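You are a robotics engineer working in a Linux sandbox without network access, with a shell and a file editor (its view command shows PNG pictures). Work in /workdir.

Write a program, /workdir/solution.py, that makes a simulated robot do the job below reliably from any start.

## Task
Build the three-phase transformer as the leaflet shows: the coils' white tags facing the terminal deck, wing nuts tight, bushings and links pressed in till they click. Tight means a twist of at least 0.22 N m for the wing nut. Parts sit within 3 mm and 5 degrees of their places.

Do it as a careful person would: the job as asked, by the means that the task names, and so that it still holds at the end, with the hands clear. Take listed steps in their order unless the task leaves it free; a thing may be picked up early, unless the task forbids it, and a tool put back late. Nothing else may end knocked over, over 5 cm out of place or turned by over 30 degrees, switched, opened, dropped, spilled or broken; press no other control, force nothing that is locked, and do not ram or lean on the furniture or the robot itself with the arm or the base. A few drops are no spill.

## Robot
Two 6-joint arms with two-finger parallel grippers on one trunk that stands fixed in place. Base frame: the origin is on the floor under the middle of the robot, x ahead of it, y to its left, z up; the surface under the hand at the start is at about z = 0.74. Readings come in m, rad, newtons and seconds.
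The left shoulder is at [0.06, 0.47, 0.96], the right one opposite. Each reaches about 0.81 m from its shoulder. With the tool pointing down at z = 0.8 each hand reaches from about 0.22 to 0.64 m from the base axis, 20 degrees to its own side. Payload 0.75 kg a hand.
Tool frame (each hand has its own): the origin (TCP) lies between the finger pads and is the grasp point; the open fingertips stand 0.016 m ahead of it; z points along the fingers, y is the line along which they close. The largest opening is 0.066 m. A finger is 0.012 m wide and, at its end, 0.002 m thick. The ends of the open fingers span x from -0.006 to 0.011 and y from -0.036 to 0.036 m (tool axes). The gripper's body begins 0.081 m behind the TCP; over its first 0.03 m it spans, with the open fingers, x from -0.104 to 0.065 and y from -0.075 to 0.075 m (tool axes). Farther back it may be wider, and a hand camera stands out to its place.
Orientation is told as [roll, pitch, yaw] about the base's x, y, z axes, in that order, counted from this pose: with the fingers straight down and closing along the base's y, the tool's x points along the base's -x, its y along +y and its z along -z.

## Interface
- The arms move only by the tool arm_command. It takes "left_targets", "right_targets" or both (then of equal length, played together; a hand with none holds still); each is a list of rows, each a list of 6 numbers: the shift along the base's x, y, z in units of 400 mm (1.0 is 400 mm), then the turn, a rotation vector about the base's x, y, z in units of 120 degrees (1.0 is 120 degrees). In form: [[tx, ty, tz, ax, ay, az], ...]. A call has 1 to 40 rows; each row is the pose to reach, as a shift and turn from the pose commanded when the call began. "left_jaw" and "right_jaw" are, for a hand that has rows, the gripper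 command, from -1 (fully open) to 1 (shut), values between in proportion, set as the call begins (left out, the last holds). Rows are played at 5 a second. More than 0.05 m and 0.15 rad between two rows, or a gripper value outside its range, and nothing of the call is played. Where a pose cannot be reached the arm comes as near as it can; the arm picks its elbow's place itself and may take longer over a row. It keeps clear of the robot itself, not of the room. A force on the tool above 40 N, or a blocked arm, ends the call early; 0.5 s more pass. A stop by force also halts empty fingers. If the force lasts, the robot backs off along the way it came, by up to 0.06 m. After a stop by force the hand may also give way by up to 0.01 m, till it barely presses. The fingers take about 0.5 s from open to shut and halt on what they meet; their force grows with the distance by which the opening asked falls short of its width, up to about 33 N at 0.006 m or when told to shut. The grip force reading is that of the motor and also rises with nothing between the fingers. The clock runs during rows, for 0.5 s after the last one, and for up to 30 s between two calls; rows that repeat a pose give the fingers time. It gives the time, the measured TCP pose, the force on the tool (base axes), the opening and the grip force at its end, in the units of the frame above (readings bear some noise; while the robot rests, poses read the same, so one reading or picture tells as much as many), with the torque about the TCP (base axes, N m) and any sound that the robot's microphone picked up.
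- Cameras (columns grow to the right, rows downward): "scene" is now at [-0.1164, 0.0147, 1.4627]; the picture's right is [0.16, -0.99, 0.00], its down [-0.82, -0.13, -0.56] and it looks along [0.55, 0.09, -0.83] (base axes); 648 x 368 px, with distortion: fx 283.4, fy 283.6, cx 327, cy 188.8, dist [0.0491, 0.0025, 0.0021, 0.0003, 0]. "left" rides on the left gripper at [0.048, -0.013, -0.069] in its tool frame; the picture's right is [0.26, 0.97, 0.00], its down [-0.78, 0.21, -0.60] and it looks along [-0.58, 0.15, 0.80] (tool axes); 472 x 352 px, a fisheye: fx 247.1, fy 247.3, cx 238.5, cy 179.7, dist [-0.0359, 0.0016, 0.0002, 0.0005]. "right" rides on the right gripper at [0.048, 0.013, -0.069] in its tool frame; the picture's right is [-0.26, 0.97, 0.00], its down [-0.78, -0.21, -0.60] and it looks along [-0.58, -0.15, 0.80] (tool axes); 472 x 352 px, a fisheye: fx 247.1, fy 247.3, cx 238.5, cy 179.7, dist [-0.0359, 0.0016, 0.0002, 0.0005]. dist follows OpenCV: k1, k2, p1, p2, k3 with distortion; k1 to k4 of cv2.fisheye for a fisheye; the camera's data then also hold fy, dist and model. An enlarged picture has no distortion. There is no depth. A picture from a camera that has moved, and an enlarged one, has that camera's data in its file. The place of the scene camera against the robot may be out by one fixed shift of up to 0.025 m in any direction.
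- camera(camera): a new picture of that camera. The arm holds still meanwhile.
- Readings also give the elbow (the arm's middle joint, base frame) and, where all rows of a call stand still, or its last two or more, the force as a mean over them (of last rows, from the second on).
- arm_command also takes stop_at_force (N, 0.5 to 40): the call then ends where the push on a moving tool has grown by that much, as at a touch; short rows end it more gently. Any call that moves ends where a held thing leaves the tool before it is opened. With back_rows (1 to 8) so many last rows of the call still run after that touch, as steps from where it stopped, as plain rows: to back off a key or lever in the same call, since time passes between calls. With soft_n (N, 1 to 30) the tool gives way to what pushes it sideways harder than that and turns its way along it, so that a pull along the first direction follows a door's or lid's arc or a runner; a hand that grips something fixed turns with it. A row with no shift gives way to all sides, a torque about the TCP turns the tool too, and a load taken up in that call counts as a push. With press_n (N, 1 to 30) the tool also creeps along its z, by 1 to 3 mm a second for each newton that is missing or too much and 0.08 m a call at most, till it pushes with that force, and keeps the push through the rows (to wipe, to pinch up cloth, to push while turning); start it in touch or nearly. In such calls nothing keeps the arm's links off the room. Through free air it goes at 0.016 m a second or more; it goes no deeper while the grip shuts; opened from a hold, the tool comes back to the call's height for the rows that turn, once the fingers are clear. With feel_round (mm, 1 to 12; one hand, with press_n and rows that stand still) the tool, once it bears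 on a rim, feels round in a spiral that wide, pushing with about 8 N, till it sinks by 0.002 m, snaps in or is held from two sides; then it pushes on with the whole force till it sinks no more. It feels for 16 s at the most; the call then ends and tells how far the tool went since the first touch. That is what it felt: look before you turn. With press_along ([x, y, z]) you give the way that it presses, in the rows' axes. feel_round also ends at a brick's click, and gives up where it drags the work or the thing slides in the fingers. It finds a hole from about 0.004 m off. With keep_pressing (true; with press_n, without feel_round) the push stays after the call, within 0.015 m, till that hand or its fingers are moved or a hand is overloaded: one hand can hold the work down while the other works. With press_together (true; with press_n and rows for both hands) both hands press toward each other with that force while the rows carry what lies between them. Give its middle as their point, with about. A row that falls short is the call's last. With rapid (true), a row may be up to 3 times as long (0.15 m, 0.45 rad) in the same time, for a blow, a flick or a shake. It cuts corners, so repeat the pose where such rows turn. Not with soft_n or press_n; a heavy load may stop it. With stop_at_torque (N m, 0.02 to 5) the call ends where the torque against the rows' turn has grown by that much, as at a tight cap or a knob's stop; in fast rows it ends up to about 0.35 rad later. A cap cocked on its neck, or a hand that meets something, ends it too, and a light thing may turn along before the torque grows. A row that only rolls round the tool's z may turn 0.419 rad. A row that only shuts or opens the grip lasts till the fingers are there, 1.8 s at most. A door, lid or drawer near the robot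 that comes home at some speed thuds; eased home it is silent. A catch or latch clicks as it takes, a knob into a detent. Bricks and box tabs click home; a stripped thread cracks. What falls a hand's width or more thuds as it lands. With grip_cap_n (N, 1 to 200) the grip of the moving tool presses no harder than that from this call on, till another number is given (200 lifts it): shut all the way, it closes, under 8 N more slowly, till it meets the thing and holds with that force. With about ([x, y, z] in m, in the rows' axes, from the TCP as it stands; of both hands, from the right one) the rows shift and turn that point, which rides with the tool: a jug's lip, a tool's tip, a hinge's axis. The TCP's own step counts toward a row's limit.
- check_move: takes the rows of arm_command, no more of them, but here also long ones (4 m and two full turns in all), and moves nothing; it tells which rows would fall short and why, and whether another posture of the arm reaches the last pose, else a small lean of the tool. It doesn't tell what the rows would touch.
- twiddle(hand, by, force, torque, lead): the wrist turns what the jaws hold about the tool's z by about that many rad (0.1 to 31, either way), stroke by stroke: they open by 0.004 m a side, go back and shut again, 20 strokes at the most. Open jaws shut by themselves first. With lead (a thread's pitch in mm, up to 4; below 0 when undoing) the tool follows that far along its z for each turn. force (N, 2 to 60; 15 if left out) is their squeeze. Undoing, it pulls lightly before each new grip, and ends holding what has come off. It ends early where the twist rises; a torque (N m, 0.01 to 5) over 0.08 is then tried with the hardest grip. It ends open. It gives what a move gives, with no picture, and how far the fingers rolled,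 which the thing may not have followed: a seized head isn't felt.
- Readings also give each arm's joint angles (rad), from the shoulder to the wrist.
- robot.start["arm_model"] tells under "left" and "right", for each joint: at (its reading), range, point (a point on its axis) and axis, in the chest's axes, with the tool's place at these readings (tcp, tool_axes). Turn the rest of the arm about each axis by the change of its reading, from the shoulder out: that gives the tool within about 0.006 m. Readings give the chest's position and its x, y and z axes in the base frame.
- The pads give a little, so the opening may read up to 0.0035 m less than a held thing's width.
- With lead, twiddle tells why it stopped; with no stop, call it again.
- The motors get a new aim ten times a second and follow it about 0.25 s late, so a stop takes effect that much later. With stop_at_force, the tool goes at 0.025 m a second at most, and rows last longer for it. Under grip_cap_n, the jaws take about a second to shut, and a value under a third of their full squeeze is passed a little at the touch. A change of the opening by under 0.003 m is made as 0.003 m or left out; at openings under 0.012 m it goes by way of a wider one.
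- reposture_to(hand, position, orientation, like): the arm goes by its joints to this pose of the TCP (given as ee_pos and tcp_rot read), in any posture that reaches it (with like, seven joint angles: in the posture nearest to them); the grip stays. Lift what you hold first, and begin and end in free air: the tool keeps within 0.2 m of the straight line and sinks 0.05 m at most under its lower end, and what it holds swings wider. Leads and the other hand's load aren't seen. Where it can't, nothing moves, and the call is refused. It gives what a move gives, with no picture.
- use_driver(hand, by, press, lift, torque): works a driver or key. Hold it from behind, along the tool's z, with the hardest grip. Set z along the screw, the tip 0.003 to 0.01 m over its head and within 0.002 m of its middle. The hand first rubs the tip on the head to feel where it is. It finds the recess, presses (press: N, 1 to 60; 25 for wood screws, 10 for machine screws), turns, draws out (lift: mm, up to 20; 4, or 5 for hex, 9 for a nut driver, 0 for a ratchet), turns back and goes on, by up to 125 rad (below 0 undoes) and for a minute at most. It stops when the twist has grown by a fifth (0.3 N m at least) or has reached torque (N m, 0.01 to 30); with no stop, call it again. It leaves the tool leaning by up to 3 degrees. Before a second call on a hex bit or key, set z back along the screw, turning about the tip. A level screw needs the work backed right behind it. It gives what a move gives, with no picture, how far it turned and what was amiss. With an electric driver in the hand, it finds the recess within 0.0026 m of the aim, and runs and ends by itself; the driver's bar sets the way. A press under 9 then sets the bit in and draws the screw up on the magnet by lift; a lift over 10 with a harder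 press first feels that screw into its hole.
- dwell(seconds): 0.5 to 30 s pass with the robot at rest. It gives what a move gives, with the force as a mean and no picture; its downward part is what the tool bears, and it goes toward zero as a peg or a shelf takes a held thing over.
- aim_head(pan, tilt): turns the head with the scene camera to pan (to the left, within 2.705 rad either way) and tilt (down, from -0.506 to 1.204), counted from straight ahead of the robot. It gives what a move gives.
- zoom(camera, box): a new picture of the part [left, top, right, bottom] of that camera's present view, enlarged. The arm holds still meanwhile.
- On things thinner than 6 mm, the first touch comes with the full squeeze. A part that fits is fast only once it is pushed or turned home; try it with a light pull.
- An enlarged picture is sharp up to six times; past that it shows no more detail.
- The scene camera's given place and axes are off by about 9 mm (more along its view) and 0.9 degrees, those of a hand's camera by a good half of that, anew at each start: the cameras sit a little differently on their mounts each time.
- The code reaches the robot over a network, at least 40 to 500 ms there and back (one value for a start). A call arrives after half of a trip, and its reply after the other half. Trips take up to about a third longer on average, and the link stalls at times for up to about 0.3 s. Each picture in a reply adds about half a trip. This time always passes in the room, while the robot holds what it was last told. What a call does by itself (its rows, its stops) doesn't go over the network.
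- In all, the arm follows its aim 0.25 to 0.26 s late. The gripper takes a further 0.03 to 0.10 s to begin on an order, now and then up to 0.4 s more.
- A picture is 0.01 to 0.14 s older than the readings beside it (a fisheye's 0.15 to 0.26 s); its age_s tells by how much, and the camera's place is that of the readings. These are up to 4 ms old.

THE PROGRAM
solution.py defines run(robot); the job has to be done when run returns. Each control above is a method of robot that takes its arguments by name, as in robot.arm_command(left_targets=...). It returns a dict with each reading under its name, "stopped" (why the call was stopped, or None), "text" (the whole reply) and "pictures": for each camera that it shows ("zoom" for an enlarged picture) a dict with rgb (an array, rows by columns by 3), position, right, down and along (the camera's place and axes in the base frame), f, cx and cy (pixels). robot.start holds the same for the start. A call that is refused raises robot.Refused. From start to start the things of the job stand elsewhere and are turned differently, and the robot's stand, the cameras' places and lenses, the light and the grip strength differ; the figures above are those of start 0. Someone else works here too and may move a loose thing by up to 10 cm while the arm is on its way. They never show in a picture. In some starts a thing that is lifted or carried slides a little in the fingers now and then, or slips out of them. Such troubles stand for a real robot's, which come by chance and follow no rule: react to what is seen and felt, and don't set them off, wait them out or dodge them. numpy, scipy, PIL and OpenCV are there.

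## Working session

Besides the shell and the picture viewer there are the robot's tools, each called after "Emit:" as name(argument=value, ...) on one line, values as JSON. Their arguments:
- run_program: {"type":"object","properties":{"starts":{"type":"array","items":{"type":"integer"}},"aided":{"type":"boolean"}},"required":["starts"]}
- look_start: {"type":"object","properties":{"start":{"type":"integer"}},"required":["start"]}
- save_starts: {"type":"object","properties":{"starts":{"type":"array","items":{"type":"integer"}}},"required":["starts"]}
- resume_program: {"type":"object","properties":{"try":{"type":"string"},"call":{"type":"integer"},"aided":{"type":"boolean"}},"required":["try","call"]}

Start 0 reads:
time: 0.0
left_ee_pos: [0.2764, 0.0843, 1.0643]
left_tcp_rot: [0.012, 0.009, -0.007]
left_ft_force: [-0.2, -0.8, -0.3]
left_torque: [-0.01, 0.01, 0.0]
left_width: 0.0659
left_gripper_force: 0.0
left_joint angles: [1.059, 0.305, 0.0, 1.145, 0.002, 1.705, 1.052]
left_elbow: [0.1321, 0.342, 1.228]
right_ee_pos: [0.298, -0.1898, 1.0948]
right_tcp_rot: [-0.01, 0.007, 0.002]
right_ft_force: [-0.3, -0.9, -0.1]
right_torque: [0.01, 0.02, 0.0]
right_width: 0.0659
right_gripper_force: 0.0
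right_joint angles: [0.867, 0.044, 0.0, 1.403, 0.0, 1.709, 0.864]
right_elbow: [0.107, -0.415, 1.2569]
chest position: [0.0001, -0.0001, 0.96]
chest axes: [[1.0, -0.0004, 0.0], [0.0004, 1.0, 0.0], [0.0, 0.0, 1.0]]
head pan, tilt: [0.161, 0.981]
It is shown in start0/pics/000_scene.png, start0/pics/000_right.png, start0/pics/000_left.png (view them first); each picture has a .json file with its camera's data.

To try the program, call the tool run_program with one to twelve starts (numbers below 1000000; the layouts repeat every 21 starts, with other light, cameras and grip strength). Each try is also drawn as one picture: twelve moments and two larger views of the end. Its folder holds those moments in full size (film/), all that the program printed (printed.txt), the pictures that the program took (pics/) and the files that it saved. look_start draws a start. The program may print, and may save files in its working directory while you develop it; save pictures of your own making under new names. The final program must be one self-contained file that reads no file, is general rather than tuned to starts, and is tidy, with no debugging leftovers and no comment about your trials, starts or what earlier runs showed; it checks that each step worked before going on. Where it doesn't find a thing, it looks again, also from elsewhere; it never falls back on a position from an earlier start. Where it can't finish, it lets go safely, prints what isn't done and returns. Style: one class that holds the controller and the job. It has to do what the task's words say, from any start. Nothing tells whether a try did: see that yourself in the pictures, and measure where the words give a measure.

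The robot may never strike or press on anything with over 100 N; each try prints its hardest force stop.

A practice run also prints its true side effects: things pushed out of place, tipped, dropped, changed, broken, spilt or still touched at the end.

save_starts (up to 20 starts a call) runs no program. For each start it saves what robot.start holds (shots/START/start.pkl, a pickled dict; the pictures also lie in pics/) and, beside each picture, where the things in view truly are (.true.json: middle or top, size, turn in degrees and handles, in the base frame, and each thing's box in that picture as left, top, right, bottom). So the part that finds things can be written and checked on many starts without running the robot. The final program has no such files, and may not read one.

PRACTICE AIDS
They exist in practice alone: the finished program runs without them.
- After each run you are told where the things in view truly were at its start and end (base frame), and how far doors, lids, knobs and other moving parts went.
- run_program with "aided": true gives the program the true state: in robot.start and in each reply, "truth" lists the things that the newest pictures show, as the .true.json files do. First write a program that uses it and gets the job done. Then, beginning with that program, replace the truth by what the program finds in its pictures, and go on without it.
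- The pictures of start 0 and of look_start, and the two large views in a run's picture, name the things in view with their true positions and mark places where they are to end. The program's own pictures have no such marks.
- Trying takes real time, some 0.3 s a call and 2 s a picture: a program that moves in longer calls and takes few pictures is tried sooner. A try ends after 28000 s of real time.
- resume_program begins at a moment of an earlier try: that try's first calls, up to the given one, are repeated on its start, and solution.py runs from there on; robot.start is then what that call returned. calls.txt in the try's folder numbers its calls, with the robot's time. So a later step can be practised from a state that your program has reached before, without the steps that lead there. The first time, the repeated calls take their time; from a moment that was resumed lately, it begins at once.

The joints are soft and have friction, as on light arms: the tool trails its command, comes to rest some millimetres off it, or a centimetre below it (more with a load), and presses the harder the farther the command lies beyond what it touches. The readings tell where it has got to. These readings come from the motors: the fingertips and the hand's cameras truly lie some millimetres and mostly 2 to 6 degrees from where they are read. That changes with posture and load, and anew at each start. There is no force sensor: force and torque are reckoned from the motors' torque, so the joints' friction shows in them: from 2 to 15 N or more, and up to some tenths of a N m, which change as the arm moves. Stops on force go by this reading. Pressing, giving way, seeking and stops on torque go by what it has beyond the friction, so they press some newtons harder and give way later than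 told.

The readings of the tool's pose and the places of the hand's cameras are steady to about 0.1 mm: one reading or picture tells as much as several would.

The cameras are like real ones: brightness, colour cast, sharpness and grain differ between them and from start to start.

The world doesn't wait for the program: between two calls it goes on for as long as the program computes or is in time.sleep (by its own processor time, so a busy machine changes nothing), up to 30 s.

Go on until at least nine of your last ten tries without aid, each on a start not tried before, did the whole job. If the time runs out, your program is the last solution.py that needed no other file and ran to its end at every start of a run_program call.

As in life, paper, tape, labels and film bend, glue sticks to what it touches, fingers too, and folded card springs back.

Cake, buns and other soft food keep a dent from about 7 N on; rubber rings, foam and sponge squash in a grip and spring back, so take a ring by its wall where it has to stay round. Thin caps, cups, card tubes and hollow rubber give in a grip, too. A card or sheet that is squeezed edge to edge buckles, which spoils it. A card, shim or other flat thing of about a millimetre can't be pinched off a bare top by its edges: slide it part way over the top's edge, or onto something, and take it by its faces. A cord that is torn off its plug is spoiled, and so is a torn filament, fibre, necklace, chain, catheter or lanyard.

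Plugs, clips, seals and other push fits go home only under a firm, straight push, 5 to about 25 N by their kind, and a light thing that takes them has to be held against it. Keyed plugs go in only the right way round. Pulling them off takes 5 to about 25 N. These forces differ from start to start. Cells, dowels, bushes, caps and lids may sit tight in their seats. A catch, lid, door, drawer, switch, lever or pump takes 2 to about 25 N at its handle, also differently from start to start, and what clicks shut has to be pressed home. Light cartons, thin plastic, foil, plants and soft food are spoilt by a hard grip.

```bash
cd /workdir; ls -laR . | head -50; cat start0/pics/*.json; nproc; free -g; python3 -V
```

```text
.:
total 16
drwxr-xr-x  4 agent agent 4096 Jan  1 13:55 .
drwxr-xr-x 22 root  root  4096 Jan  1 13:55 ..
drwxr-xr-x  2 agent agent 4096 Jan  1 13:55 pics
drwxr-xr-x  3 agent agent 4096 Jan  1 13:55 start0

./pics:
total 8
drwxr-xr-x 2 agent agent 4096 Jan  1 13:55 .
drwxr-xr-x 4 agent agent 4096 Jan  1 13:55 ..

./start0:
total 12
drwxr-xr-x 3 agent agent 4096 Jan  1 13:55 .
drwxr-xr-x 4 agent agent 4096 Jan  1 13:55 ..
drwxr-xr-x 2 agent agent 4096 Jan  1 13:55 pics

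./start0/pics:
total 852
drwxr-xr-x 2 agent agent   4096 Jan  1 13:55 .
drwxr-xr-x 3 agent agent   4096 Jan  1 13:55 ..
-rw-r--r-- 1 agent agent    274 Jan  1  1970 000_left.json
-rw-r--r-- 1 agent agent 251426 Jan  1  1970 000_left.png
-rw-r--r-- 1 agent agent    274 Jan  1  1970 000_right.json
-rw-r--r-- 1 agent agent 224889 Jan  1  1970 000_right.png
-rw-r--r-- 1 agent agent    276 Jan  1  1970 000_scene.json
-rw-r--r-- 1 agent agent 372618 Jan  1  1970 000_scene.png
{"position": [0.2284, 0.0707, 1.1347], "right": [-0.2499, 0.9682, 0.0146], "down": [0.7814, 0.1929, 0.5935], "along": [0.5718, 0.1598, -0.8047], "f": 247.1, "cx": 238.5, "cy": 179.7, "fy": 247.3, "dist": [-0.0359, 0.0016, 0.0002, 0.0005], "model": "fisheye", "age_s": 0.201}{"position": [0.2497, -0.1773, 1.1637], "right": [0.253, 0.9674, -0.0109], "down": [0.78, -0.1972, 0.5939], "along": [0.5724, -0.1587, -0.8045], "f": 247.1, "cx": 238.5, "cy": 179.7, "fy": 247.3, "dist": [-0.0359, 0.0016, 0.0002, 0.0005], "model": "fisheye", "age_s": 0.214}{"position": [-0.1164, 0.0147, 1.4627], "right": [0.1592, -0.9873, 0.0], "down": [-0.8207, -0.1323, -0.5558], "along": [0.5487, 0.0885, -0.8313], "f": 283.4, "cx": 327.0, "cy": 188.8, "fy": 283.6, "dist": [0.0491, 0.0025, 0.0021, 0.0003, 0], "model": "radial", "age_s": 0.044}2
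               total        used        free      shared  buff/cache   available
Mem:               3           0           3           0           0           3
Swap:              0           0           0
Python 3.13.15
```

View /workdir/start0/pics/000_scene.png

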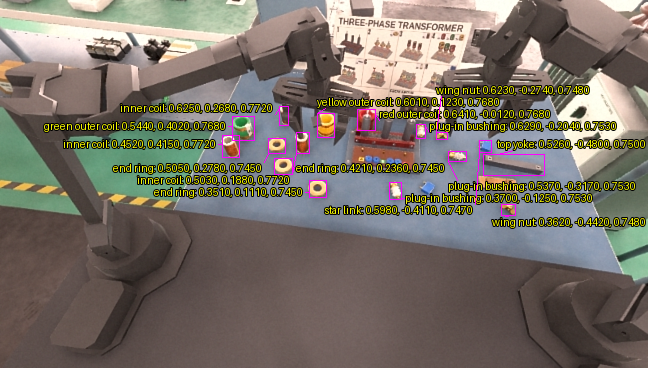

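View /workdir/start0/pics/000_right.png

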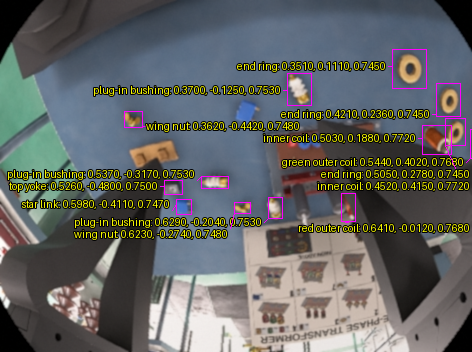

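View /workdir/start0/pics/000_left.png

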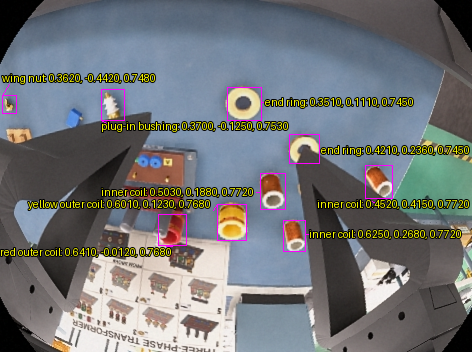

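Emit:
save_starts(starts=[0,1,2,3,4,5,6,7,8,9])

```text
shots/0: start.pkl, pics/000_scene.true.json, pics/000_right.true.json, pics/000_left.true.json
shots/1: start.pkl, pics/000_scene.true.json, pics/000_right.true.json, pics/000_left.true.json
shots/2: start.pkl, pics/000_scene.true.json, pics/000_right.true.json, pics/000_left.true.json
shots/3: start.pkl, pics/000_scene.true.json, pics/000_right.true.json, pics/000_left.true.json
shots/4: start.pkl, pics/000_scene.true.json, pics/000_right.true.json, pics/000_left.true.json
shots/5: start.pkl, pics/000_scene.true.json, pics/000_right.true.json, pics/000_left.true.json
shots/6: start.pkl, pics/000_scene.true.json, pics/000_right.true.json, pics/000_left.true.json
shots/7: start.pkl, pics/000_scene.true.json, pics/000_right.true.json, pics/000_left.true.json
shots/8: start.pkl, pics/000_scene.true.json, pics/000_right.true.json, pics/000_left.true.json
shots/9: start.pkl, pics/000_scene.true.json, pics/000_right.true.json, pics/000_left.true.json
```

Emit:
look_start(start=1)

```text
time: 0.0
left_ee_pos: [0.3435, 0.079, 1.036]
left_tcp_rot: [0.014, 0.01, -0.005]
left_ft_force: [-0.5, -0.1, -1.2]
left_torque: [-0.02, -0.04, -0.03]
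left_width: 0.066
left_gripper_force: 0.0
left_joint angles: [0.942, 0.468, 0.0, 0.988, 0.002, 1.705, 0.937]
left_elbow: [0.171, 0.3182, 1.2011]
right_ee_pos: [0.3004, -0.1866, 1.0841]
right_tcp_rot: [-0.012, 0.011, 0.002]
right_ft_force: [0.4, 0.2, -0.7]
right_torque: [-0.01, 0.02, 0.01]
right_width: 0.066
right_gripper_force: 0.1
right_joint angles: [0.867, 0.056, 0.0, 1.422, 0.0, 1.679, 0.864]
right_elbow: [0.109, -0.412, 1.2559]
chest position: [0.0, 0.0, 0.9602]
chest axes: [[1.0, -0.0004, 0.0], [0.0004, 1.0, 0.0], [0.0, 0.0, 1.0]]
head pan, tilt: [-0.108, 1.07]
pictures: runs/002_start1/pics/000_scene.png, runs/002_start1/pics/000_right.png, runs/002_start1/pics/000_left.png
```

```bash
cd /workdir; ls -R shots/0 runs; python3 -c "
import json
for c in ['scene','left','right']:
    d=json.load(open(f'shots/0/pics/000_{c}.true.json'))
    print(c)
    for t in (d if isinstance(d,list) else d.items()): print(t)
"; python3 -c "
import pickle
d=pickle.load(open('shots/0/start.pkl','rb'))
for k,v in d.items():
    if k=='pictures':
        for c,p in v.items(): print(c,{a:(b if a!='rgb' else b.shape) for a,b in p.items()})
    else: print(k,v)
"; pip list 2>/dev/null; which gcc g++ cc clang
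```

```text
runs:
002_start1

runs/002_start1:
pics

runs/002_start1/pics:
000_left.json
000_left.png
000_right.json
000_right.png
000_scene.json
000_scene.png

shots/0:
pics
start.pkl

shots/0/pics:
000_left.json
000_left.png
000_left.true.json
000_right.json
000_right.png
000_right.true.json
000_scene.json
000_scene.png
000_scene.true.json
scene
('time_s', 0.0)
('things', [{'name': 'end ring', 'centre': [0.421, 0.236, 0.745], 'size': [0.056, 0.056, 0.011], 'yaw': 22.0, 'tilt': 0, 'foot_top_z': [0.74, 0.751], 'box': [274, 158, 292, 174]}, {'name': 'inner coil', 'centre': [0.503, 0.188, 0.772], 'size': [0.039, 0.039, 0.064], 'yaw': 63.0, 'tilt': 0, 'foot_top_z': [0.74, 0.804], 'box': [296, 132, 309, 153]}, {'name': 'yellow outer coil', 'centre': [0.601, 0.123, 0.768], 'size': [0.058, 0.058, 0.056], 'yaw': -165.0, 'tilt': 0, 'foot_top_z': [0.74, 0.796], 'box': [317, 113, 334, 137]}, {'name': 'end ring', 'centre': [0.351, 0.111, 0.745], 'size': [0.056, 0.056, 0.011], 'yaw': 70.0, 'tilt': 0, 'foot_top_z': [0.74, 0.751], 'box': [309, 180, 326, 197]}, {'name': 'inner coil', 'centre': [0.625, 0.268, 0.772], 'size': [0.039, 0.039, 0.064], 'yaw': 170.0, 'tilt': 0, 'foot_top_z': [0.74, 0.804], 'box': [279, 106, 288, 125]}, {'name': 'green outer coil', 'centre': [0.544, 0.402, 0.768], 'size': [0.058, 0.058, 0.056], 'yaw': -27.0, 'tilt': 0, 'foot_top_z': [0.74, 0.796], 'box': [232, 116, 254, 140]}, {'name': 'end ring', 'centre': [0.505, 0.278, 0.745], 'size': [0.056, 0.056, 0.011], 'yaw': -84.0, 'tilt': 0, 'foot_top_z': [0.74, 0.751], 'box': [268, 138, 285, 153]}, {'name': 'inner coil', 'centre': [0.452, 0.415, 0.772], 'size': [0.039, 0.039, 0.064], 'yaw': -179.0, 'tilt': 0, 'foot_top_z': [0.74, 0.804], 'box': [222, 135, 239, 157]}, {'name': 'red outer coil', 'centre': [0.641, -0.012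, 0.768], 'size': [0.058, 0.058, 0.056], 'yaw': 44.0, 'tilt': 0, 'foot_top_z': [0.74, 0.796], 'box': [357, 109, 375, 130]}, {'name': 'top yoke', 'centre': [0.526, -0.48, 0.75], 'size': [0.162, 0.024, 0.021], 'yaw': 83.0, 'tilt': 0, 'foot_top_z': [0.74, 0.761], 'box': [483, 154, 544, 175]}, {'name': 'plug-in bushing', 'centre': [0.629, -0.204, 0.753], 'size': [0.026, 0.026, 0.053], 'yaw': -85.0, 'tilt': 90, 'foot_top_z': [0.737, 0.768], 'box': [416, 124, 425, 138]}, {'name': 'plug-in bushing', 'centre': [0.537, -0.317, 0.753], 'size': [0.026, 0.026, 0.053], 'yaw': 82.0, 'tilt': 90, 'foot_top_z': [0.74, 0.766], 'box': [448, 151, 466, 161]}, {'name': 'plug-in bushing', 'centre': [0.37, -0.125, 0.753], 'size': [0.026, 0.026, 0.053], 'yaw': 18.0, 'tilt': 90, 'foot_top_z': [0.74, 0.766], 'box': [389, 182, 401, 199]}, {'name': 'wing nut', 'centre': [0.623, -0.274, 0.748], 'size': [0.036, 0.016, 0.022], 'yaw': -82.0, 'tilt': 90, 'foot_top_z': [0.74, 0.756], 'box': [436, 132, 447, 139]}, {'name': 'star link', 'centre': [0.598, -0.411, 0.747], 'size': [0.036, 0.014, 0.034], 'yaw': -17.0, 'tilt': 90, 'foot_top_z': [0.74, 0.754], 'box': [479, 140, 491, 152]}, {'name': 'wing nut', 'centre': [0.362, -0.442, 0.748], 'size': [0.036, 0.016, 0.022], 'yaw': -126.0, 'tilt': 90, 'foot_top_z': [0.74, 0.756], 'box': [501, 204, 515, 215]}])
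left
('time_s', 0.0)
('things', [{'name': 'end ring', 'centre': [0.421, 0.236, 0.745], 'size': [0.056, 0.056, 0.011], 'yaw': 22.0, 'tilt': 0, 'foot_top_z': [0.74, 0.751], 'box': [289, 134, 319, 163]}, {'name': 'inner coil', 'centre': [0.503, 0.188, 0.772], 'size': [0.039, 0.039, 0.064], 'yaw': 63.0, 'tilt': 0, 'foot_top_z': [0.74, 0.804], 'box': [260, 173, 285, 209]}, {'name': 'yellow outer coil', 'centre': [0.601, 0.123, 0.768], 'size': [0.058, 0.058, 0.056], 'yaw': -165.0, 'tilt': 0, 'foot_top_z': [0.74, 0.796], 'box': [217, 204, 246, 240]}, {'name': 'end ring', 'centre': [0.351, 0.111, 0.745], 'size': [0.056, 0.056, 0.011], 'yaw': 70.0, 'tilt': 0, 'foot_top_z': [0.74, 0.751], 'box': [227, 87, 261, 120]}, {'name': 'inner coil', 'centre': [0.625, 0.268, 0.772], 'size': [0.039, 0.039, 0.064], 'yaw': 170.0, 'tilt': 0, 'foot_top_z': [0.74, 0.804], 'box': [283, 220, 305, 251]}, {'name': 'green outer coil', 'centre': [0.544, 0.402, 0.768], 'size': [0.058, 0.058, 0.056], 'yaw': -27.0, 'tilt': 0, 'foot_top_z': [0.74, 0.796]}, {'name': 'end ring', 'centre': [0.505, 0.278, 0.745], 'size': [0.056, 0.056, 0.011], 'yaw': -84.0, 'tilt': 0, 'foot_top_z': [0.74, 0.751]}, {'name': 'inner coil', 'centre': [0.452, 0.415, 0.772], 'size': [0.039, 0.039, 0.064], 'yaw': -179.0, 'tilt': 0, 'foot_top_z': [0.74, 0.804], 'box': [365, 165, 392, 198]}, {'name': 'red outer coil', 'centre': [0.641, -0.012, 0.768], 'size': [0.058, 0.058, 0.056], 'yaw': 44.0, 'tilt': 0, 'foot_top_z': [0.74, 0.796], 'box': [158, 214, 186, 245]}, {'name': 'top yoke', 'centre': [0.526, -0.48, 0.75], 'size': [0.162, 0.024, 0.021], 'yaw': 83.0, 'tilt': 0, 'foot_top_z': [0.74, 0.761]}, {'name': 'plug-in bushing', 'centre': [0.629, -0.204, 0.753], 'size': [0.026, 0.026, 0.053], 'yaw': -85.0, 'tilt': 90, 'foot_top_z': [0.737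, 0.768]}, {'name': 'plug-in bushing', 'centre': [0.537, -0.317, 0.753], 'size': [0.026, 0.026, 0.053], 'yaw': 82.0, 'tilt': 90, 'foot_top_z': [0.74, 0.766]}, {'name': 'plug-in bushing', 'centre': [0.37, -0.125, 0.753], 'size': [0.026, 0.026, 0.053], 'yaw': 18.0, 'tilt': 90, 'foot_top_z': [0.74, 0.766], 'box': [101, 89, 124, 120]}, {'name': 'wing nut', 'centre': [0.623, -0.274, 0.748], 'size': [0.036, 0.016, 0.022], 'yaw': -82.0, 'tilt': 90, 'foot_top_z': [0.74, 0.756]}, {'name': 'star link', 'centre': [0.598, -0.411, 0.747], 'size': [0.036, 0.014, 0.034], 'yaw': -17.0, 'tilt': 90, 'foot_top_z': [0.74, 0.754]}, {'name': 'wing nut', 'centre': [0.362, -0.442, 0.748], 'size': [0.036, 0.016, 0.022], 'yaw': -126.0, 'tilt': 90, 'foot_top_z': [0.74, 0.756], 'box': [2, 95, 16, 113]}])
right
('time_s', 0.0)
('things', [{'name': 'end ring', 'centre': [0.421, 0.236, 0.745], 'size': [0.056, 0.056, 0.011], 'yaw': 22.0, 'tilt': 0, 'foot_top_z': [0.74, 0.751], 'box': [436, 83, 460, 116]}, {'name': 'inner coil', 'centre': [0.503, 0.188, 0.772], 'size': [0.039, 0.039, 0.064], 'yaw': 63.0, 'tilt': 0, 'foot_top_z': [0.74, 0.804], 'box': [422, 125, 451, 154]}, {'name': 'yellow outer coil', 'centre': [0.601, 0.123, 0.768], 'size': [0.058, 0.058, 0.056], 'yaw': -165.0, 'tilt': 0, 'foot_top_z': [0.74, 0.796]}, {'name': 'end ring', 'centre': [0.351, 0.111, 0.745], 'size': [0.056, 0.056, 0.011], 'yaw': 70.0, 'tilt': 0, 'foot_top_z': [0.74, 0.751], 'box': [392, 49, 426, 88]}, {'name': 'inner coil', 'centre': [0.625, 0.268, 0.772], 'size': [0.039, 0.039, 0.064], 'yaw': 170.0, 'tilt': 0, 'foot_top_z': [0.74, 0.804]}, {'name': 'green outer coil', 'centre': [0.544, 0.402, 0.768], 'size': [0.058, 0.058, 0.056], 'yaw': -27.0, 'tilt': 0, 'foot_top_z': [0.74, 0.796], 'box': [470, 129, 496, 158]}, {'name':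 'end ring', 'centre': [0.505, 0.278, 0.745], 'size': [0.056, 0.056, 0.011], 'yaw': -84.0, 'tilt': 0, 'foot_top_z': [0.74, 0.751], 'box': [445, 118, 465, 145]}, {'name': 'inner coil', 'centre': [0.452, 0.415, 0.772], 'size': [0.039, 0.039, 0.064], 'yaw': -179.0, 'tilt': 0, 'foot_top_z': [0.74, 0.804], 'box': [480, 100, 504, 130]}, {'name': 'red outer coil', 'centre': [0.641, -0.012, 0.768], 'size': [0.058, 0.058, 0.056], 'yaw': 44.0, 'tilt': 0, 'foot_top_z': [0.74, 0.796], 'box': [341, 193, 355, 221]}, {'name': 'top yoke', 'centre': [0.526, -0.48, 0.75], 'size': [0.162, 0.024, 0.021], 'yaw': 83.0, 'tilt': 0, 'foot_top_z': [0.74, 0.761], 'box': [164, 180, 182, 194]}, {'name': 'plug-in bushing', 'centre': [0.629, -0.204, 0.753], 'size': [0.026, 0.026, 0.053], 'yaw': -85.0, 'tilt': 90, 'foot_top_z': [0.737, 0.768], 'box': [268, 197, 282, 218]}, {'name': 'plug-in bushing', 'centre': [0.537, -0.317, 0.753], 'size': [0.026, 0.026, 0.053], 'yaw': 82.0, 'tilt': 90, 'foot_top_z': [0.74, 0.766], 'box': [201, 176, 228, 188]}, {'name': 'plug-in bushing', 'centre': [0.37, -0.125, 0.753], 'size': [0.026, 0.026, 0.053], 'yaw': 18.0, 'tilt': 90, 'foot_top_z': [0.74, 0.766], 'box': [287, 73, 311, 105]}, {'name': 'wing nut', 'centre': [0.623, -0.274, 0.748], 'size': [0.036, 0.016, 0.022], 'yaw': -82.0, 'tilt': 90, 'foot_top_z': [0.74, 0.756], 'box': [234, 202, 250, 213]}, {'name': 'star link', 'centre': [0.598, -0.411, 0.747], 'size': [0.036, 0.014, 0.034], 'yaw': -17.0, 'tilt': 90, 'foot_top_z': [0.74, 0.754], 'box': [176, 199, 191, 214]}, {'name': 'wing nut', 'centre': [0.362, -0.442, 0.748], 'size': [0.036, 0.016, 0.022], 'yaw': -126.0, 'tilt': 90, 'foot_top_z': [0.74, 0.756], 'box': [124, 111, 142, 127]}])
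stopped None
text time: 0.0
left_ee_pos: [0.2764, 0.0843, 1.0643]
left_tcp_rot: [0.012, 0.009, -0.007]
left_ft_force: [-0.2, -0.8, -0.3]
left_torque: [-0.01, 0.01, 0.0]
left_width: 0.0659
left_gripper_force: 0.0
left_joint angles: [1.059, 0.305, 0.0, 1.145, 0.002, 1.705, 1.052]
left_elbow: [0.1321, 0.342, 1.228]
right_ee_pos: [0.298, -0.1898, 1.0948]
right_tcp_rot: [-0.01, 0.007, 0.002]
right_ft_force: [-0.3, -0.9, -0.1]
right_torque: [0.01, 0.02, 0.0]
right_width: 0.0659
right_gripper_force: 0.0
right_joint angles: [0.867, 0.044, 0.0, 1.403, 0.0, 1.709, 0.864]
right_elbow: [0.107, -0.415, 1.2569]
chest position: [0.0001, -0.0001, 0.96]
chest axes: [[1.0, -0.0004, 0.0], [0.0004, 1.0, 0.0], [0.0, 0.0, 1.0]]
head pan, tilt: [0.161, 0.981]
time 0.0
left_ee_pos [0.2764, 0.0843, 1.0643]
left_tcp_rot [0.012, 0.009, -0.007]
left_ft_force [-0.2, -0.8, -0.3]
left_torque [-0.01, 0.01, 0.0]
left_width 0.0659
left_gripper_force 0.0
left_joint angles [1.059, 0.305, 0.0, 1.145, 0.002, 1.705, 1.052]
left_elbow [0.1321, 0.342, 1.228]
right_ee_pos [0.298, -0.1898, 1.0948]
right_tcp_rot [-0.01, 0.007, 0.002]
right_ft_force [-0.3, -0.9, -0.1]
right_torque [0.01, 0.02, 0.0]
right_width 0.0659
right_gripper_force 0.0
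right_joint angles [0.867, 0.044, 0.0, 1.403, 0.0, 1.709, 0.864]
right_elbow [0.107, -0.415, 1.2569]
chest position [0.0001, -0.0001, 0.96]
chest axes [[1.0, -0.0004, 0.0], [0.0004, 1.0, 0.0], [0.0, 0.0, 1.0]]
head pan, tilt [0.161, 0.981]
scene {'position': array([-0.1164,  0.0147,  1.4627]), 'right': array([ 0.1592, -0.9873,  0.    ]), 'down': array([-0.8207, -0.1323, -0.5558]), 'along': array([ 0.5487,  0.0885, -0.8313]), 'f': 283.4, 'cx': 327.0, 'cy': 188.8, 'fy': 283.6, 'dist': array([0.0491, 0.0025, 0.0021, 0.0003, 0.    ]), 'model': 'radial', 'age_s': 0.044, 'rgb': (368, 648, 3)}
right {'position': array([ 0.2497, -0.1773,  1.1637]), 'right': array([ 0.253 ,  0.9674, -0.0109]), 'down': array([ 0.78  , -0.1972,  0.5939]), 'along': array([ 0.5724, -0.1587, -0.8045]), 'f': 247.1, 'cx': 238.5, 'cy': 179.7, 'fy': 247.3, 'dist': array([-0.0359,  0.0016,  0.0002,  0.0005]), 'model': 'fisheye', 'age_s': 0.214, 'rgb': (352, 472, 3)}
left {'position': array([0.2284, 0.0707, 1.1347]), 'right': array([-0.2499,  0.9682,  0.0146]), 'down': array([0.7814, 0.1929, 0.5935]), 'along': array([ 0.5718,  0.1598, -0.8047]), 'f': 247.1, 'cx': 238.5, 'cy': 179.7, 'fy': 247.3, 'dist': array([-0.0359,  0.0016,  0.0002,  0.0005]), 'model': 'fisheye', 'age_s': 0.201, 'rgb': (352, 472, 3)}
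arm_model {'left': {'at': [1.05907, 0.30561, 0.0, 1.14563, 0.00192, 1.70536, 1.05208], 'range': [[-3.05433, 3.05433], [-1.81514, 1.22173], [0.0, 0.0], [0.03491, 3.10669], [-3.05433, 3.05433], [-1.8326, 2.19911], [-3.05433, 3.05433]], 'point': [[0.06, 0.47, -0.048], [0.06, 0.47, 0.0], [0.06, 0.47, 0.0], [0.132, 0.3418, 0.2682], [0.2293, 0.1687, 0.292], [0.2779, 0.0821, 0.304], [0.2769, 0.0834, 0.1992]], 'axis': [[0.0, 0.0, -1.0], [0.8719, 0.4898, 0.0], [0.0, 0.0, 0.0], [0.8719, 0.4898, 0.0], [-0.4863, 0.8656, -0.1193], [0.872, 0.4896, -0.0019], [0.009, -0.0122, 0.9999]], 'slides': [False, False, False, False, False, False, False], 'tcp': [0.2762, 0.0846, 0.1043], 'tool_axes': [[-0.9999, 0.0063, 0.0083], [0.0064, 0.9999, 0.0121], [-0.0083, 0.0122, -0.9999]]}, 'right': {'at': [0.86725, 0.04328, 0.0, 1.40272, -0.00087, 1.7085, 0.86376], 'range': [[-3.05433, 3.05433], [-1.81514, 1.22173], [0.0, 0.0], [0.03491, 3.10669], [-3.05433, 3.05433], [-1.8326, 2.19911], [-3.05433, 3.05433]], 'point': [[0.06, -0.47, -0.0481], [0.06, -0.47, 0.0], [0.06, -0.47, 0.0], [0.1069, -0.4147, 0.2971], [0.2353, -0.2634, 0.322], [0.2995, -0.1877, 0.3344], [0.2986, -0.1888, 0.2297]], 'axis': [[0.0, 0.0, 1.0], [-0.7626, 0.6469, 0.0], [0.0, 0.0, 0.0], [-0.7626, 0.6469, 0.0], [0.6419, 0.7567, 0.1243], [-0.7625, 0.647, -0.0008], [-0.0079, -0.0105, -0.9999]], 'slides': [False, False, False, False, False, False, False], 'tcp': [0.298, -0.1898, 0.1347], 'tool_axes': [[-1.0, -0.0026, 0.0071], [-0.0027, 0.9999, -0.0105], [-0.0071, -0.0105, -0.9999]]}}which: no gcc in (/usr/local/sbin:/usr/local/bin:/usr/sbin:/usr/bin:/sbin:/bin)
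which: no g++ in (/usr/local/sbin:/usr/local/bin:/usr/sbin:/usr/bin:/sbin:/bin)
which: no cc in (/usr/local/sbin:/usr/local/bin:/usr/sbin:/usr/bin:/sbin:/bin)
which: no clang in (/usr/local/sbin:/usr/local/bin:/usr/sbin:/usr/bin:/sbin:/bin)
```

View /workdir/runs/002_start1/pics/000_scene.png

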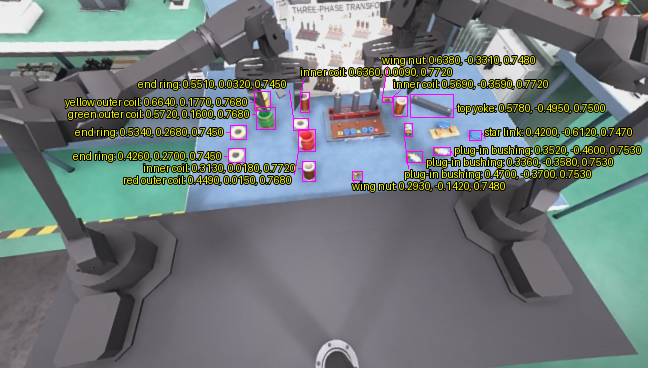

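```bash
cd /workdir; python3 -c "
import numpy, scipy, cv2, PIL; print(numpy.__version__, scipy.__version__, cv2.__version__, PIL.__version__)
import pkgutil; print([m.name for m in pkgutil.iter_modules() if 'site-packages' in str(m.module_finder)])"
cat > solution.py <<'E'
import numpy as np
def run(robot):
    print(robot.start.keys())
    print(robot.start.get('truth'))
    n=10
    L=[[0.0*i/n, 0.3/0.4*i/n,0.05/0.4*i/n,0,0,0] for i in range(1,n+1)]
    R=[[0.0*i/n, -0.25/0.4*i/n,0.05/0.4*i/n,0,0,0] for i in range(1,n+1)]
    r=robot.arm_command(left_targets=L,right_targets=R)
    print(r['text']); print(r.keys(), r['pictures'].keys())
    r=robot.camera(camera='scene'); print(r['text'])
    for box in [[325,5,475,100],[330,25,405,70],[395,25,470,70],[330,60,405,105],[395,60,470,105],[335,105,435,185],[470,135,570,205],[370,160,470,220],[210,100,340,200]]:
        r=robot.zoom(camera='scene',box=box)
        print(r['text'], {k:(v if k!='rgb' else v.shape) for k,v in r['pictures']['zoom'].items()})
E
```

```text
2.3.5 1.16.1 4.12.0 12.3.0
['OpenGL', 'PIL', 'absl', 'etils', 'fsspec', 'glfw', 'importlib_resources', 'mujoco', 'numpy', 'scipy', 'typing_extensions', 'zipp']
```

Emit:
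run_program(starts=[0], aided=true)

```text
start 0: the program ran to its end; ended at 6 s after 11 calls; force stops 0; side effects: none; picture: runs/003_start0/film.png
truly, at the start (base frame, m): end ring middle [0.421, 0.236, 0.745], turned 22.0 degrees; inner coil middle [0.503, 0.188, 0.772], turned 63.0 degrees; yellow outer coil middle [0.601, 0.123, 0.768], turned -165.0 degrees; end ring middle [0.351, 0.111, 0.745], turned 70.0 degrees; inner coil middle [0.625, 0.268, 0.772], turned 170.0 degrees; green outer coil middle [0.544, 0.402, 0.768], turned -27.0 degrees; end ring middle [0.505, 0.278, 0.745], turned -84.0 degrees; inner coil middle [0.452, 0.415, 0.772], turned -179.0 degrees; red outer coil middle [0.641, -0.012, 0.768], turned 44.0 degrees; top yoke middle [0.526, -0.48, 0.75], turned 83.0 degrees; plug-in bushing middle [0.629, -0.204, 0.753], turned -85.0 degrees; plug-in bushing middle [0.537, -0.317, 0.753], turned 82.0 degrees; plug-in bushing middle [0.37, -0.125, 0.753], turned 18.0 degrees; wing nut middle [0.623, -0.274, 0.748], turned -82.0 degrees; star link middle [0.598, -0.411, 0.747], turned -17.0 degrees; wing nut middle [0.362, -0.442, 0.748], turned -126.0 degrees
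truly, at the end (base frame, m): end ring middle [0.421, 0.236, 0.745], turned 22.0 degrees; inner coil middle [0.503, 0.188, 0.772], turned 63.0 degrees; yellow outer coil middle [0.601, 0.123, 0.768], turned -165.0 degrees; end ring middle [0.351, 0.111, 0.745], turned 70.0 degrees; inner coil middle [0.625, 0.268, 0.772], turned 170.0 degrees; green outer coil middle [0.544, 0.402, 0.768], turned -27.0 degrees; end ring middle [0.505, 0.278, 0.745], turned -84.0 degrees; inner coil middle [0.452, 0.415, 0.772], turned -179.0 degrees; red outer coil middle [0.641, -0.012, 0.768], turned 44.0 degrees; top yoke middle [0.526, -0.48, 0.75], turned 83.0 degrees; plug-in bushing middle [0.629, -0.204, 0.753], turned -85.0 degrees; plug-in bushing middle [0.537, -0.317, 0.753], turned 82.0 degrees; plug-in bushing middle [0.37, -0.125, 0.753], turned 18.0 degrees; wing nut middle [0.623, -0.274, 0.748], turned -82.0 degrees; star link middle [0.598, -0.411, 0.747], turned -17.0 degrees; wing nut middle [0.362, -0.442, 0.748], turned -126.0 degrees
 721.0, 'age_s': 0.018, 'rgb': (372, 648, 3)}
8.45 times; it has an f, cx and cy of its own {'position': array([-0.1164,  0.0146,  1.4627]), 'right': array([ 0.1596, -0.9872,  0.    ]), 'down': array([-0.8207, -0.1327, -0.5558]), 'along': array([ 0.5486,  0.0887, -0.8313]), 'f': 2395.5, 'cx': -14.6, 'cy': 1366.2, 'age_s': 0.041, 'rgb': (372, 648, 3)}
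8.36 times; it has an f, cx and cy of its own {'position': array([-0.1164,  0.0146,  1.4627]), 'right': array([ 0.1596, -0.9872,  0.    ]), 'down': array([-0.8207, -0.1327, -0.5558]), 'along': array([ 0.5486,  0.0887, -0.8313]), 'f': 2369.6, 'cx': -541.9, 'cy': 1348.0, 'age_s': 0.03, 'rgb': (372, 648, 3)}
8.36 times; it has an f, cx and cy of its own {'position': array([-0.1164,  0.0146,  1.4627]), 'right': array([ 0.1596, -0.9872,  0.    ]), 'down': array([-0.8207, -0.1327, -0.5558]), 'along': array([ 0.5486,  0.0887, -0.8313]), 'f': 2369.6, 'cx': -12.3, 'cy': 1068.5, 'age_s': 0.049, 'rgb': (372, 648, 3)}
8.30 times; it has an f, cx and cy of its own {'position': array([-0.1164,  0.0146,  1.4627]), 'right': array([ 0.1596, -0.9872,  0.    ]), 'down': array([-0.8207, -0.1327, -0.5558]), 'along': array([ 0.5486,  0.0887, -0.8313]), 'f': 2352.6, 'cx': -539.4, 'cy': 1058.3, 'age_s': 0.048, 'rgb': (372, 648, 3)}
4.66 times; it has an f, cx and cy of its own {'position': array([-0.1164,  0.0146,  1.4627]), 'right': array([ 0.1596, -0.9872,  0.    ]), 'down': array([-0.8207, -0.1327, -0.5558]), 'along': array([ 0.5486,  0.0887, -0.8313]), 'f': 1322.0, 'cx': 55.2, 'cy': 389.7, 'age_s': 0.038, 'rgb': (372, 648, 3)}
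5.39 times; it has an f, cx and cy of its own {'position': array([-0.1164,  0.0146,  1.4627]), 'right': array([ 0.1596, -0.9872,  0.    ]), 'down': array([-0.8207, -0.1327, -0.5558]), 'along': array([ 0.5486,  0.0887, -0.8313]), 'f': 1528.3, 'cx': -689.2, 'cy': 286.7, 'age_s': 0.027, 'rgb': (372, 648, 3)}
6.22 times; it has an f, cx and cy of its own {'position': array([-0.1164,  0.0146,  1.4627]), 'right': array([ 0.1596, -0.9872,  0.    ]), 'down': array([-0.8207, -0.1327, -0.5558]), 'along': array([ 0.5486,  0.0887, -0.8313]), 'f': 1762.1, 'cx': -248.6, 'cy': 178.7, 'age_s': 0.026, 'rgb': (372, 648, 3)}
3.74 times; it has an f, cx and cy of its own {'position': array([-0.1164,  0.0146,  1.4627]), 'right': array([ 0.1596, -0.9872,  0.    ]), 'down': array([-0.8207, -0.1327, -0.5558]), 'along': array([ 0.5486,  0.0887, -0.8313]), 'f': 1058.7, 'cx': 516.4, 'cy': 330.3, 'age_s': 0.045, 'rgb': (372, 648, 3)}
```

```bash
cd /workdir; ls -R runs/003_start0; head -c 5000 runs/003_start0/printed.txt | tail -c 2500; cat runs/003_start0/calls.txt
```

```text
runs/003_start0:
calls.txt
film
film.png
pics
printed.txt
solution.py

runs/003_start0/film:
00_0s.png
01_0s.png
02_0s.png
03_3s.png
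04_3s.png
05_3s.png
06_3s.png
07_3s.png
08_3s.png
09_6s.png
10_6s.png
11_6s.png

runs/003_start0/pics:
000_left.json
000_left.png
000_right.json
000_right.png
000_scene.json
000_scene.png
002_scene.json
002_scene.png
003_zoom.json
003_zoom.png
004_zoom.json
004_zoom.png
005_zoom.json
005_zoom.png
006_zoom.json
006_zoom.png
007_zoom.json
007_zoom.png
008_zoom.json
008_zoom.png
009_zoom.json
009_zoom.png
010_zoom.json
010_zoom.png
011_zoom.json
011_zoom.png
'yaw': -17.0, 'tilt': 90, 'foot_top_z': [0.74, 0.754]}, {'name': 'wing nut', 'centre': [0.362, -0.442, 0.748], 'size': [0.036, 0.016, 0.022], 'yaw': -126.0, 'tilt': 90, 'foot_top_z': [0.74, 0.756]}]
time: 2.6
left_ee_pos: [0.2779, 0.3825, 1.1185]
left_tcp_rot: [0.0, 0.007, -0.005]
left_ft_force: [2.0, -0.7, 2.1]
left_torque: [0.0, -0.08, 0.04]
left_width: 0.0659
left_gripper_force: 0.0
left_joint angles: [0.379, -0.387, 0.0, 1.763, 0.002, 1.773, 0.374]
left_elbow: [0.0061, 0.4911, 1.26]
right_ee_pos: [0.2995, -0.4387, 1.144]
right_tcp_rot: [-0.002, 0.014, 0.001]
right_ft_force: [1.5, -0.5, -1.2]
right_torque: [0.01, -0.13, -0.02]
right_width: 0.0659
right_gripper_force: 0.0
right_joint angles: [0.129, -0.342, 0.0, 1.639, 0.0, 1.859, 0.127]
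right_elbow: [0.0161, -0.476, 1.2629]
left joints allow a turn about the tool's z of: [3.316, -2.618]
right joints allow a turn about the tool's z of: [2.793, -3.142]
chest position: [0.0001, -0.0001, 0.96]
chest axes: [[1.0, 0.0, 0.0], [0.0, 1.0, 0.0], [0.0, 0.0, 1.0]]
head pan, tilt: [0.161, 0.981]
dict_keys(['stopped', 'text', 'time', 'left_ee_pos', 'left_tcp_rot', 'left_ft_force', 'left_torque', 'left_width', 'left_gripper_force', 'left_joint angles', 'left_elbow', 'right_ee_pos', 'right_tcp_rot', 'right_ft_force', 'right_torque', 'right_width', 'right_gripper_force', 'right_joint angles', 'right_elbow', "left joints allow a turn about the tool's z of", "right joints allow a turn about the tool's z of", 'chest position', 'chest axes', 'head pan, tilt', 'truth', 'pictures']) dict_keys([])
taken
3.99 times; it has an f, cx and cy of its own {'position': array([-0.1164,  0.0146,  1.4627]), 'right': array([ 0.1596, -0.9872,  0.    ]), 'down': array([-0.8207, -0.1327, -0.5558]), 'along': array([ 0.5486,  0.0887, -0.8313]), 'f': 1130.7, 'cx': 37.7, 'cy': 721.0, 'age_s': 0.018, 'rgb': (372, 648, 3)}
8.45 times; it has an f, cx and cy of its own {'position': array([-0.1164,  0.0146,  1.4627]), 'right': array([ 0.1596, -0.9872,  0.    ]), 'down': array([-0.8207, -0.1327, -0.5558]), 'along': array([ 0.5486,  0.0887, -0.8313]), 'f': 2395.5, 'cx': -14.6, 'cy': 1366.2, 'age_s': 0.041, 'rgb': (372, 648, 3)}
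8.36 times; it has an f, cx and cy of its own {'position': array([-0.1164,  0.0146,  1.4627]), 'right': array([ 0.1596, -0.9872,  0.    ]), 'down': array([-0.8207, -0.1327, -0.5558]), 'along': array([ 0.5486,  0.0887, -0.8313]), 'f': 2369.6, 'cx': -541.9, 'cy': 1348.0, 'age_s': 0.03, 'rgb': (372, 648, 3)}
8.36 times; it has an 1 2.6 s arm_command
2 2.9 s camera
3 3.1 s zoom
4 3.4 s zoom
5 3.7 s zoom
6 4.0 s zoom
7 4.3 s zoom
8 4.6 s zoom
9 4.9 s zoom
10 5.2 s zoom
11 5.5 s zoom
```

View /workdir/runs/003_start0/film.png

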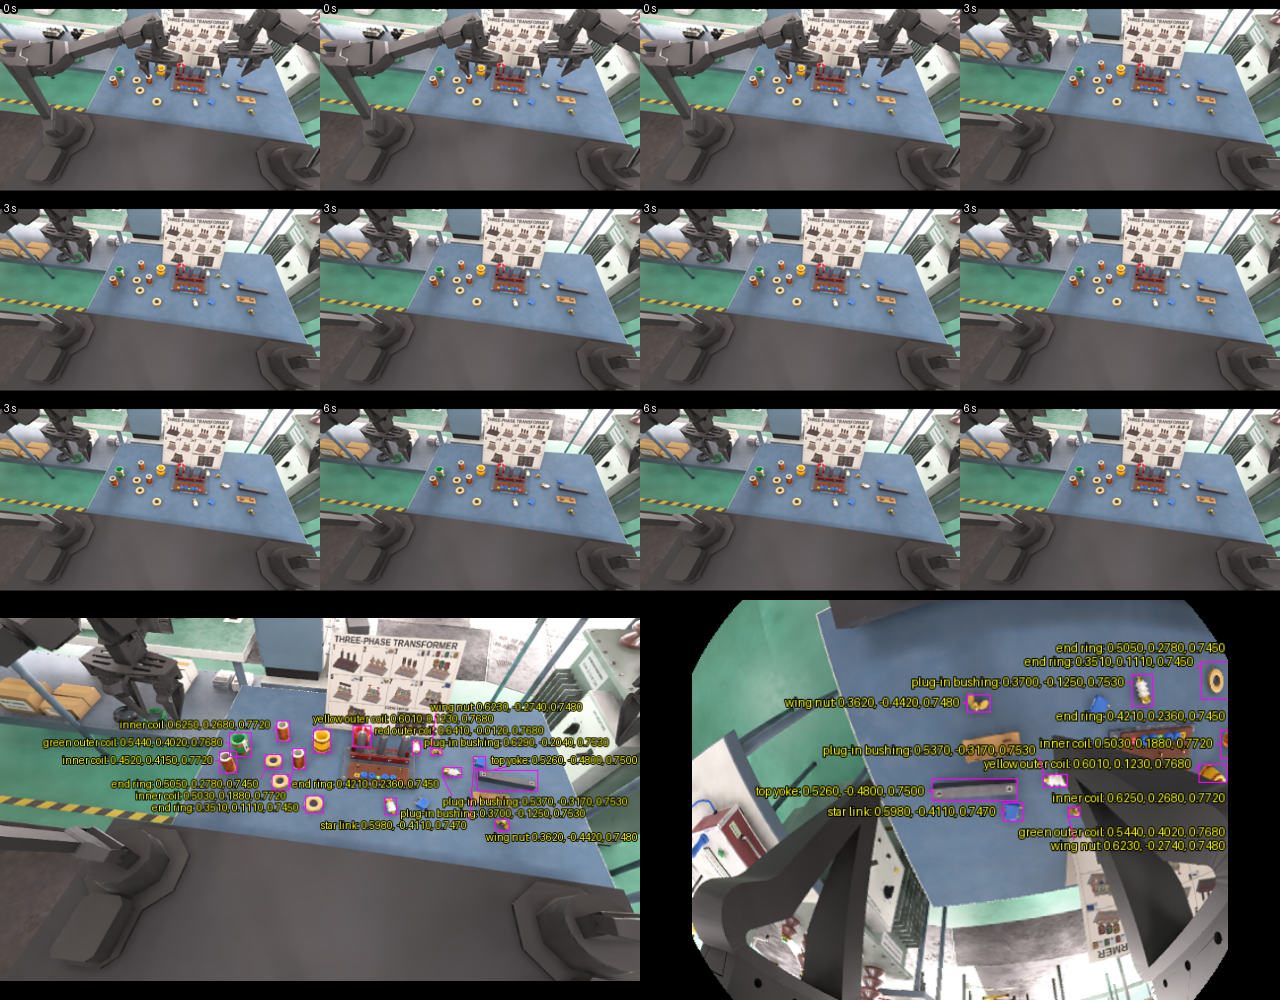

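```bash
cd /workdir; mkdir -p tools v; cat > tools/mont.py <<'E'
import sys,cv2,numpy as np
# usage: mont.py out cols scale files...
out=sys.argv[1]; cols=int(sys.argv[2]); sc=float(sys.argv[3]); fs=sys.argv[4:]
ims=[]
for f in fs:
    im=cv2.imread(f); im=cv2.resize(im,None,fx=sc,fy=sc,interpolation=cv2.INTER_CUBIC if sc>1 else cv2.INTER_AREA)
    cv2.putText(im,f.split('/')[-1][:-4],(3,12),0,0.4,(0,255,255),1); ims.append(im)
h=max(i.shape[0] for i in ims); w=max(i.shape[1] for i in ims)
rows=(len(ims)+cols-1)//cols
M=np.zeros((rows*h,cols*w,3),np.uint8)
for k,i in enumerate(ims): M[k//cols*h:k//cols*h+i.shape[0],k%cols*w:k%cols*w+i.shape[1]]=i
cv2.imwrite(out,M)
E
P=runs/003_start0/pics; python3 tools/mont.py v/a.png 1 2 $P/003_zoom.png;  python3 tools/mont.py v/b.png 2 1 $P/00[4-7]_zoom.png; python3 tools/mont.py v/c.png 2 1 $P/00[89]_zoom.png $P/01*_zoom.png
```

```text
(no output)
```

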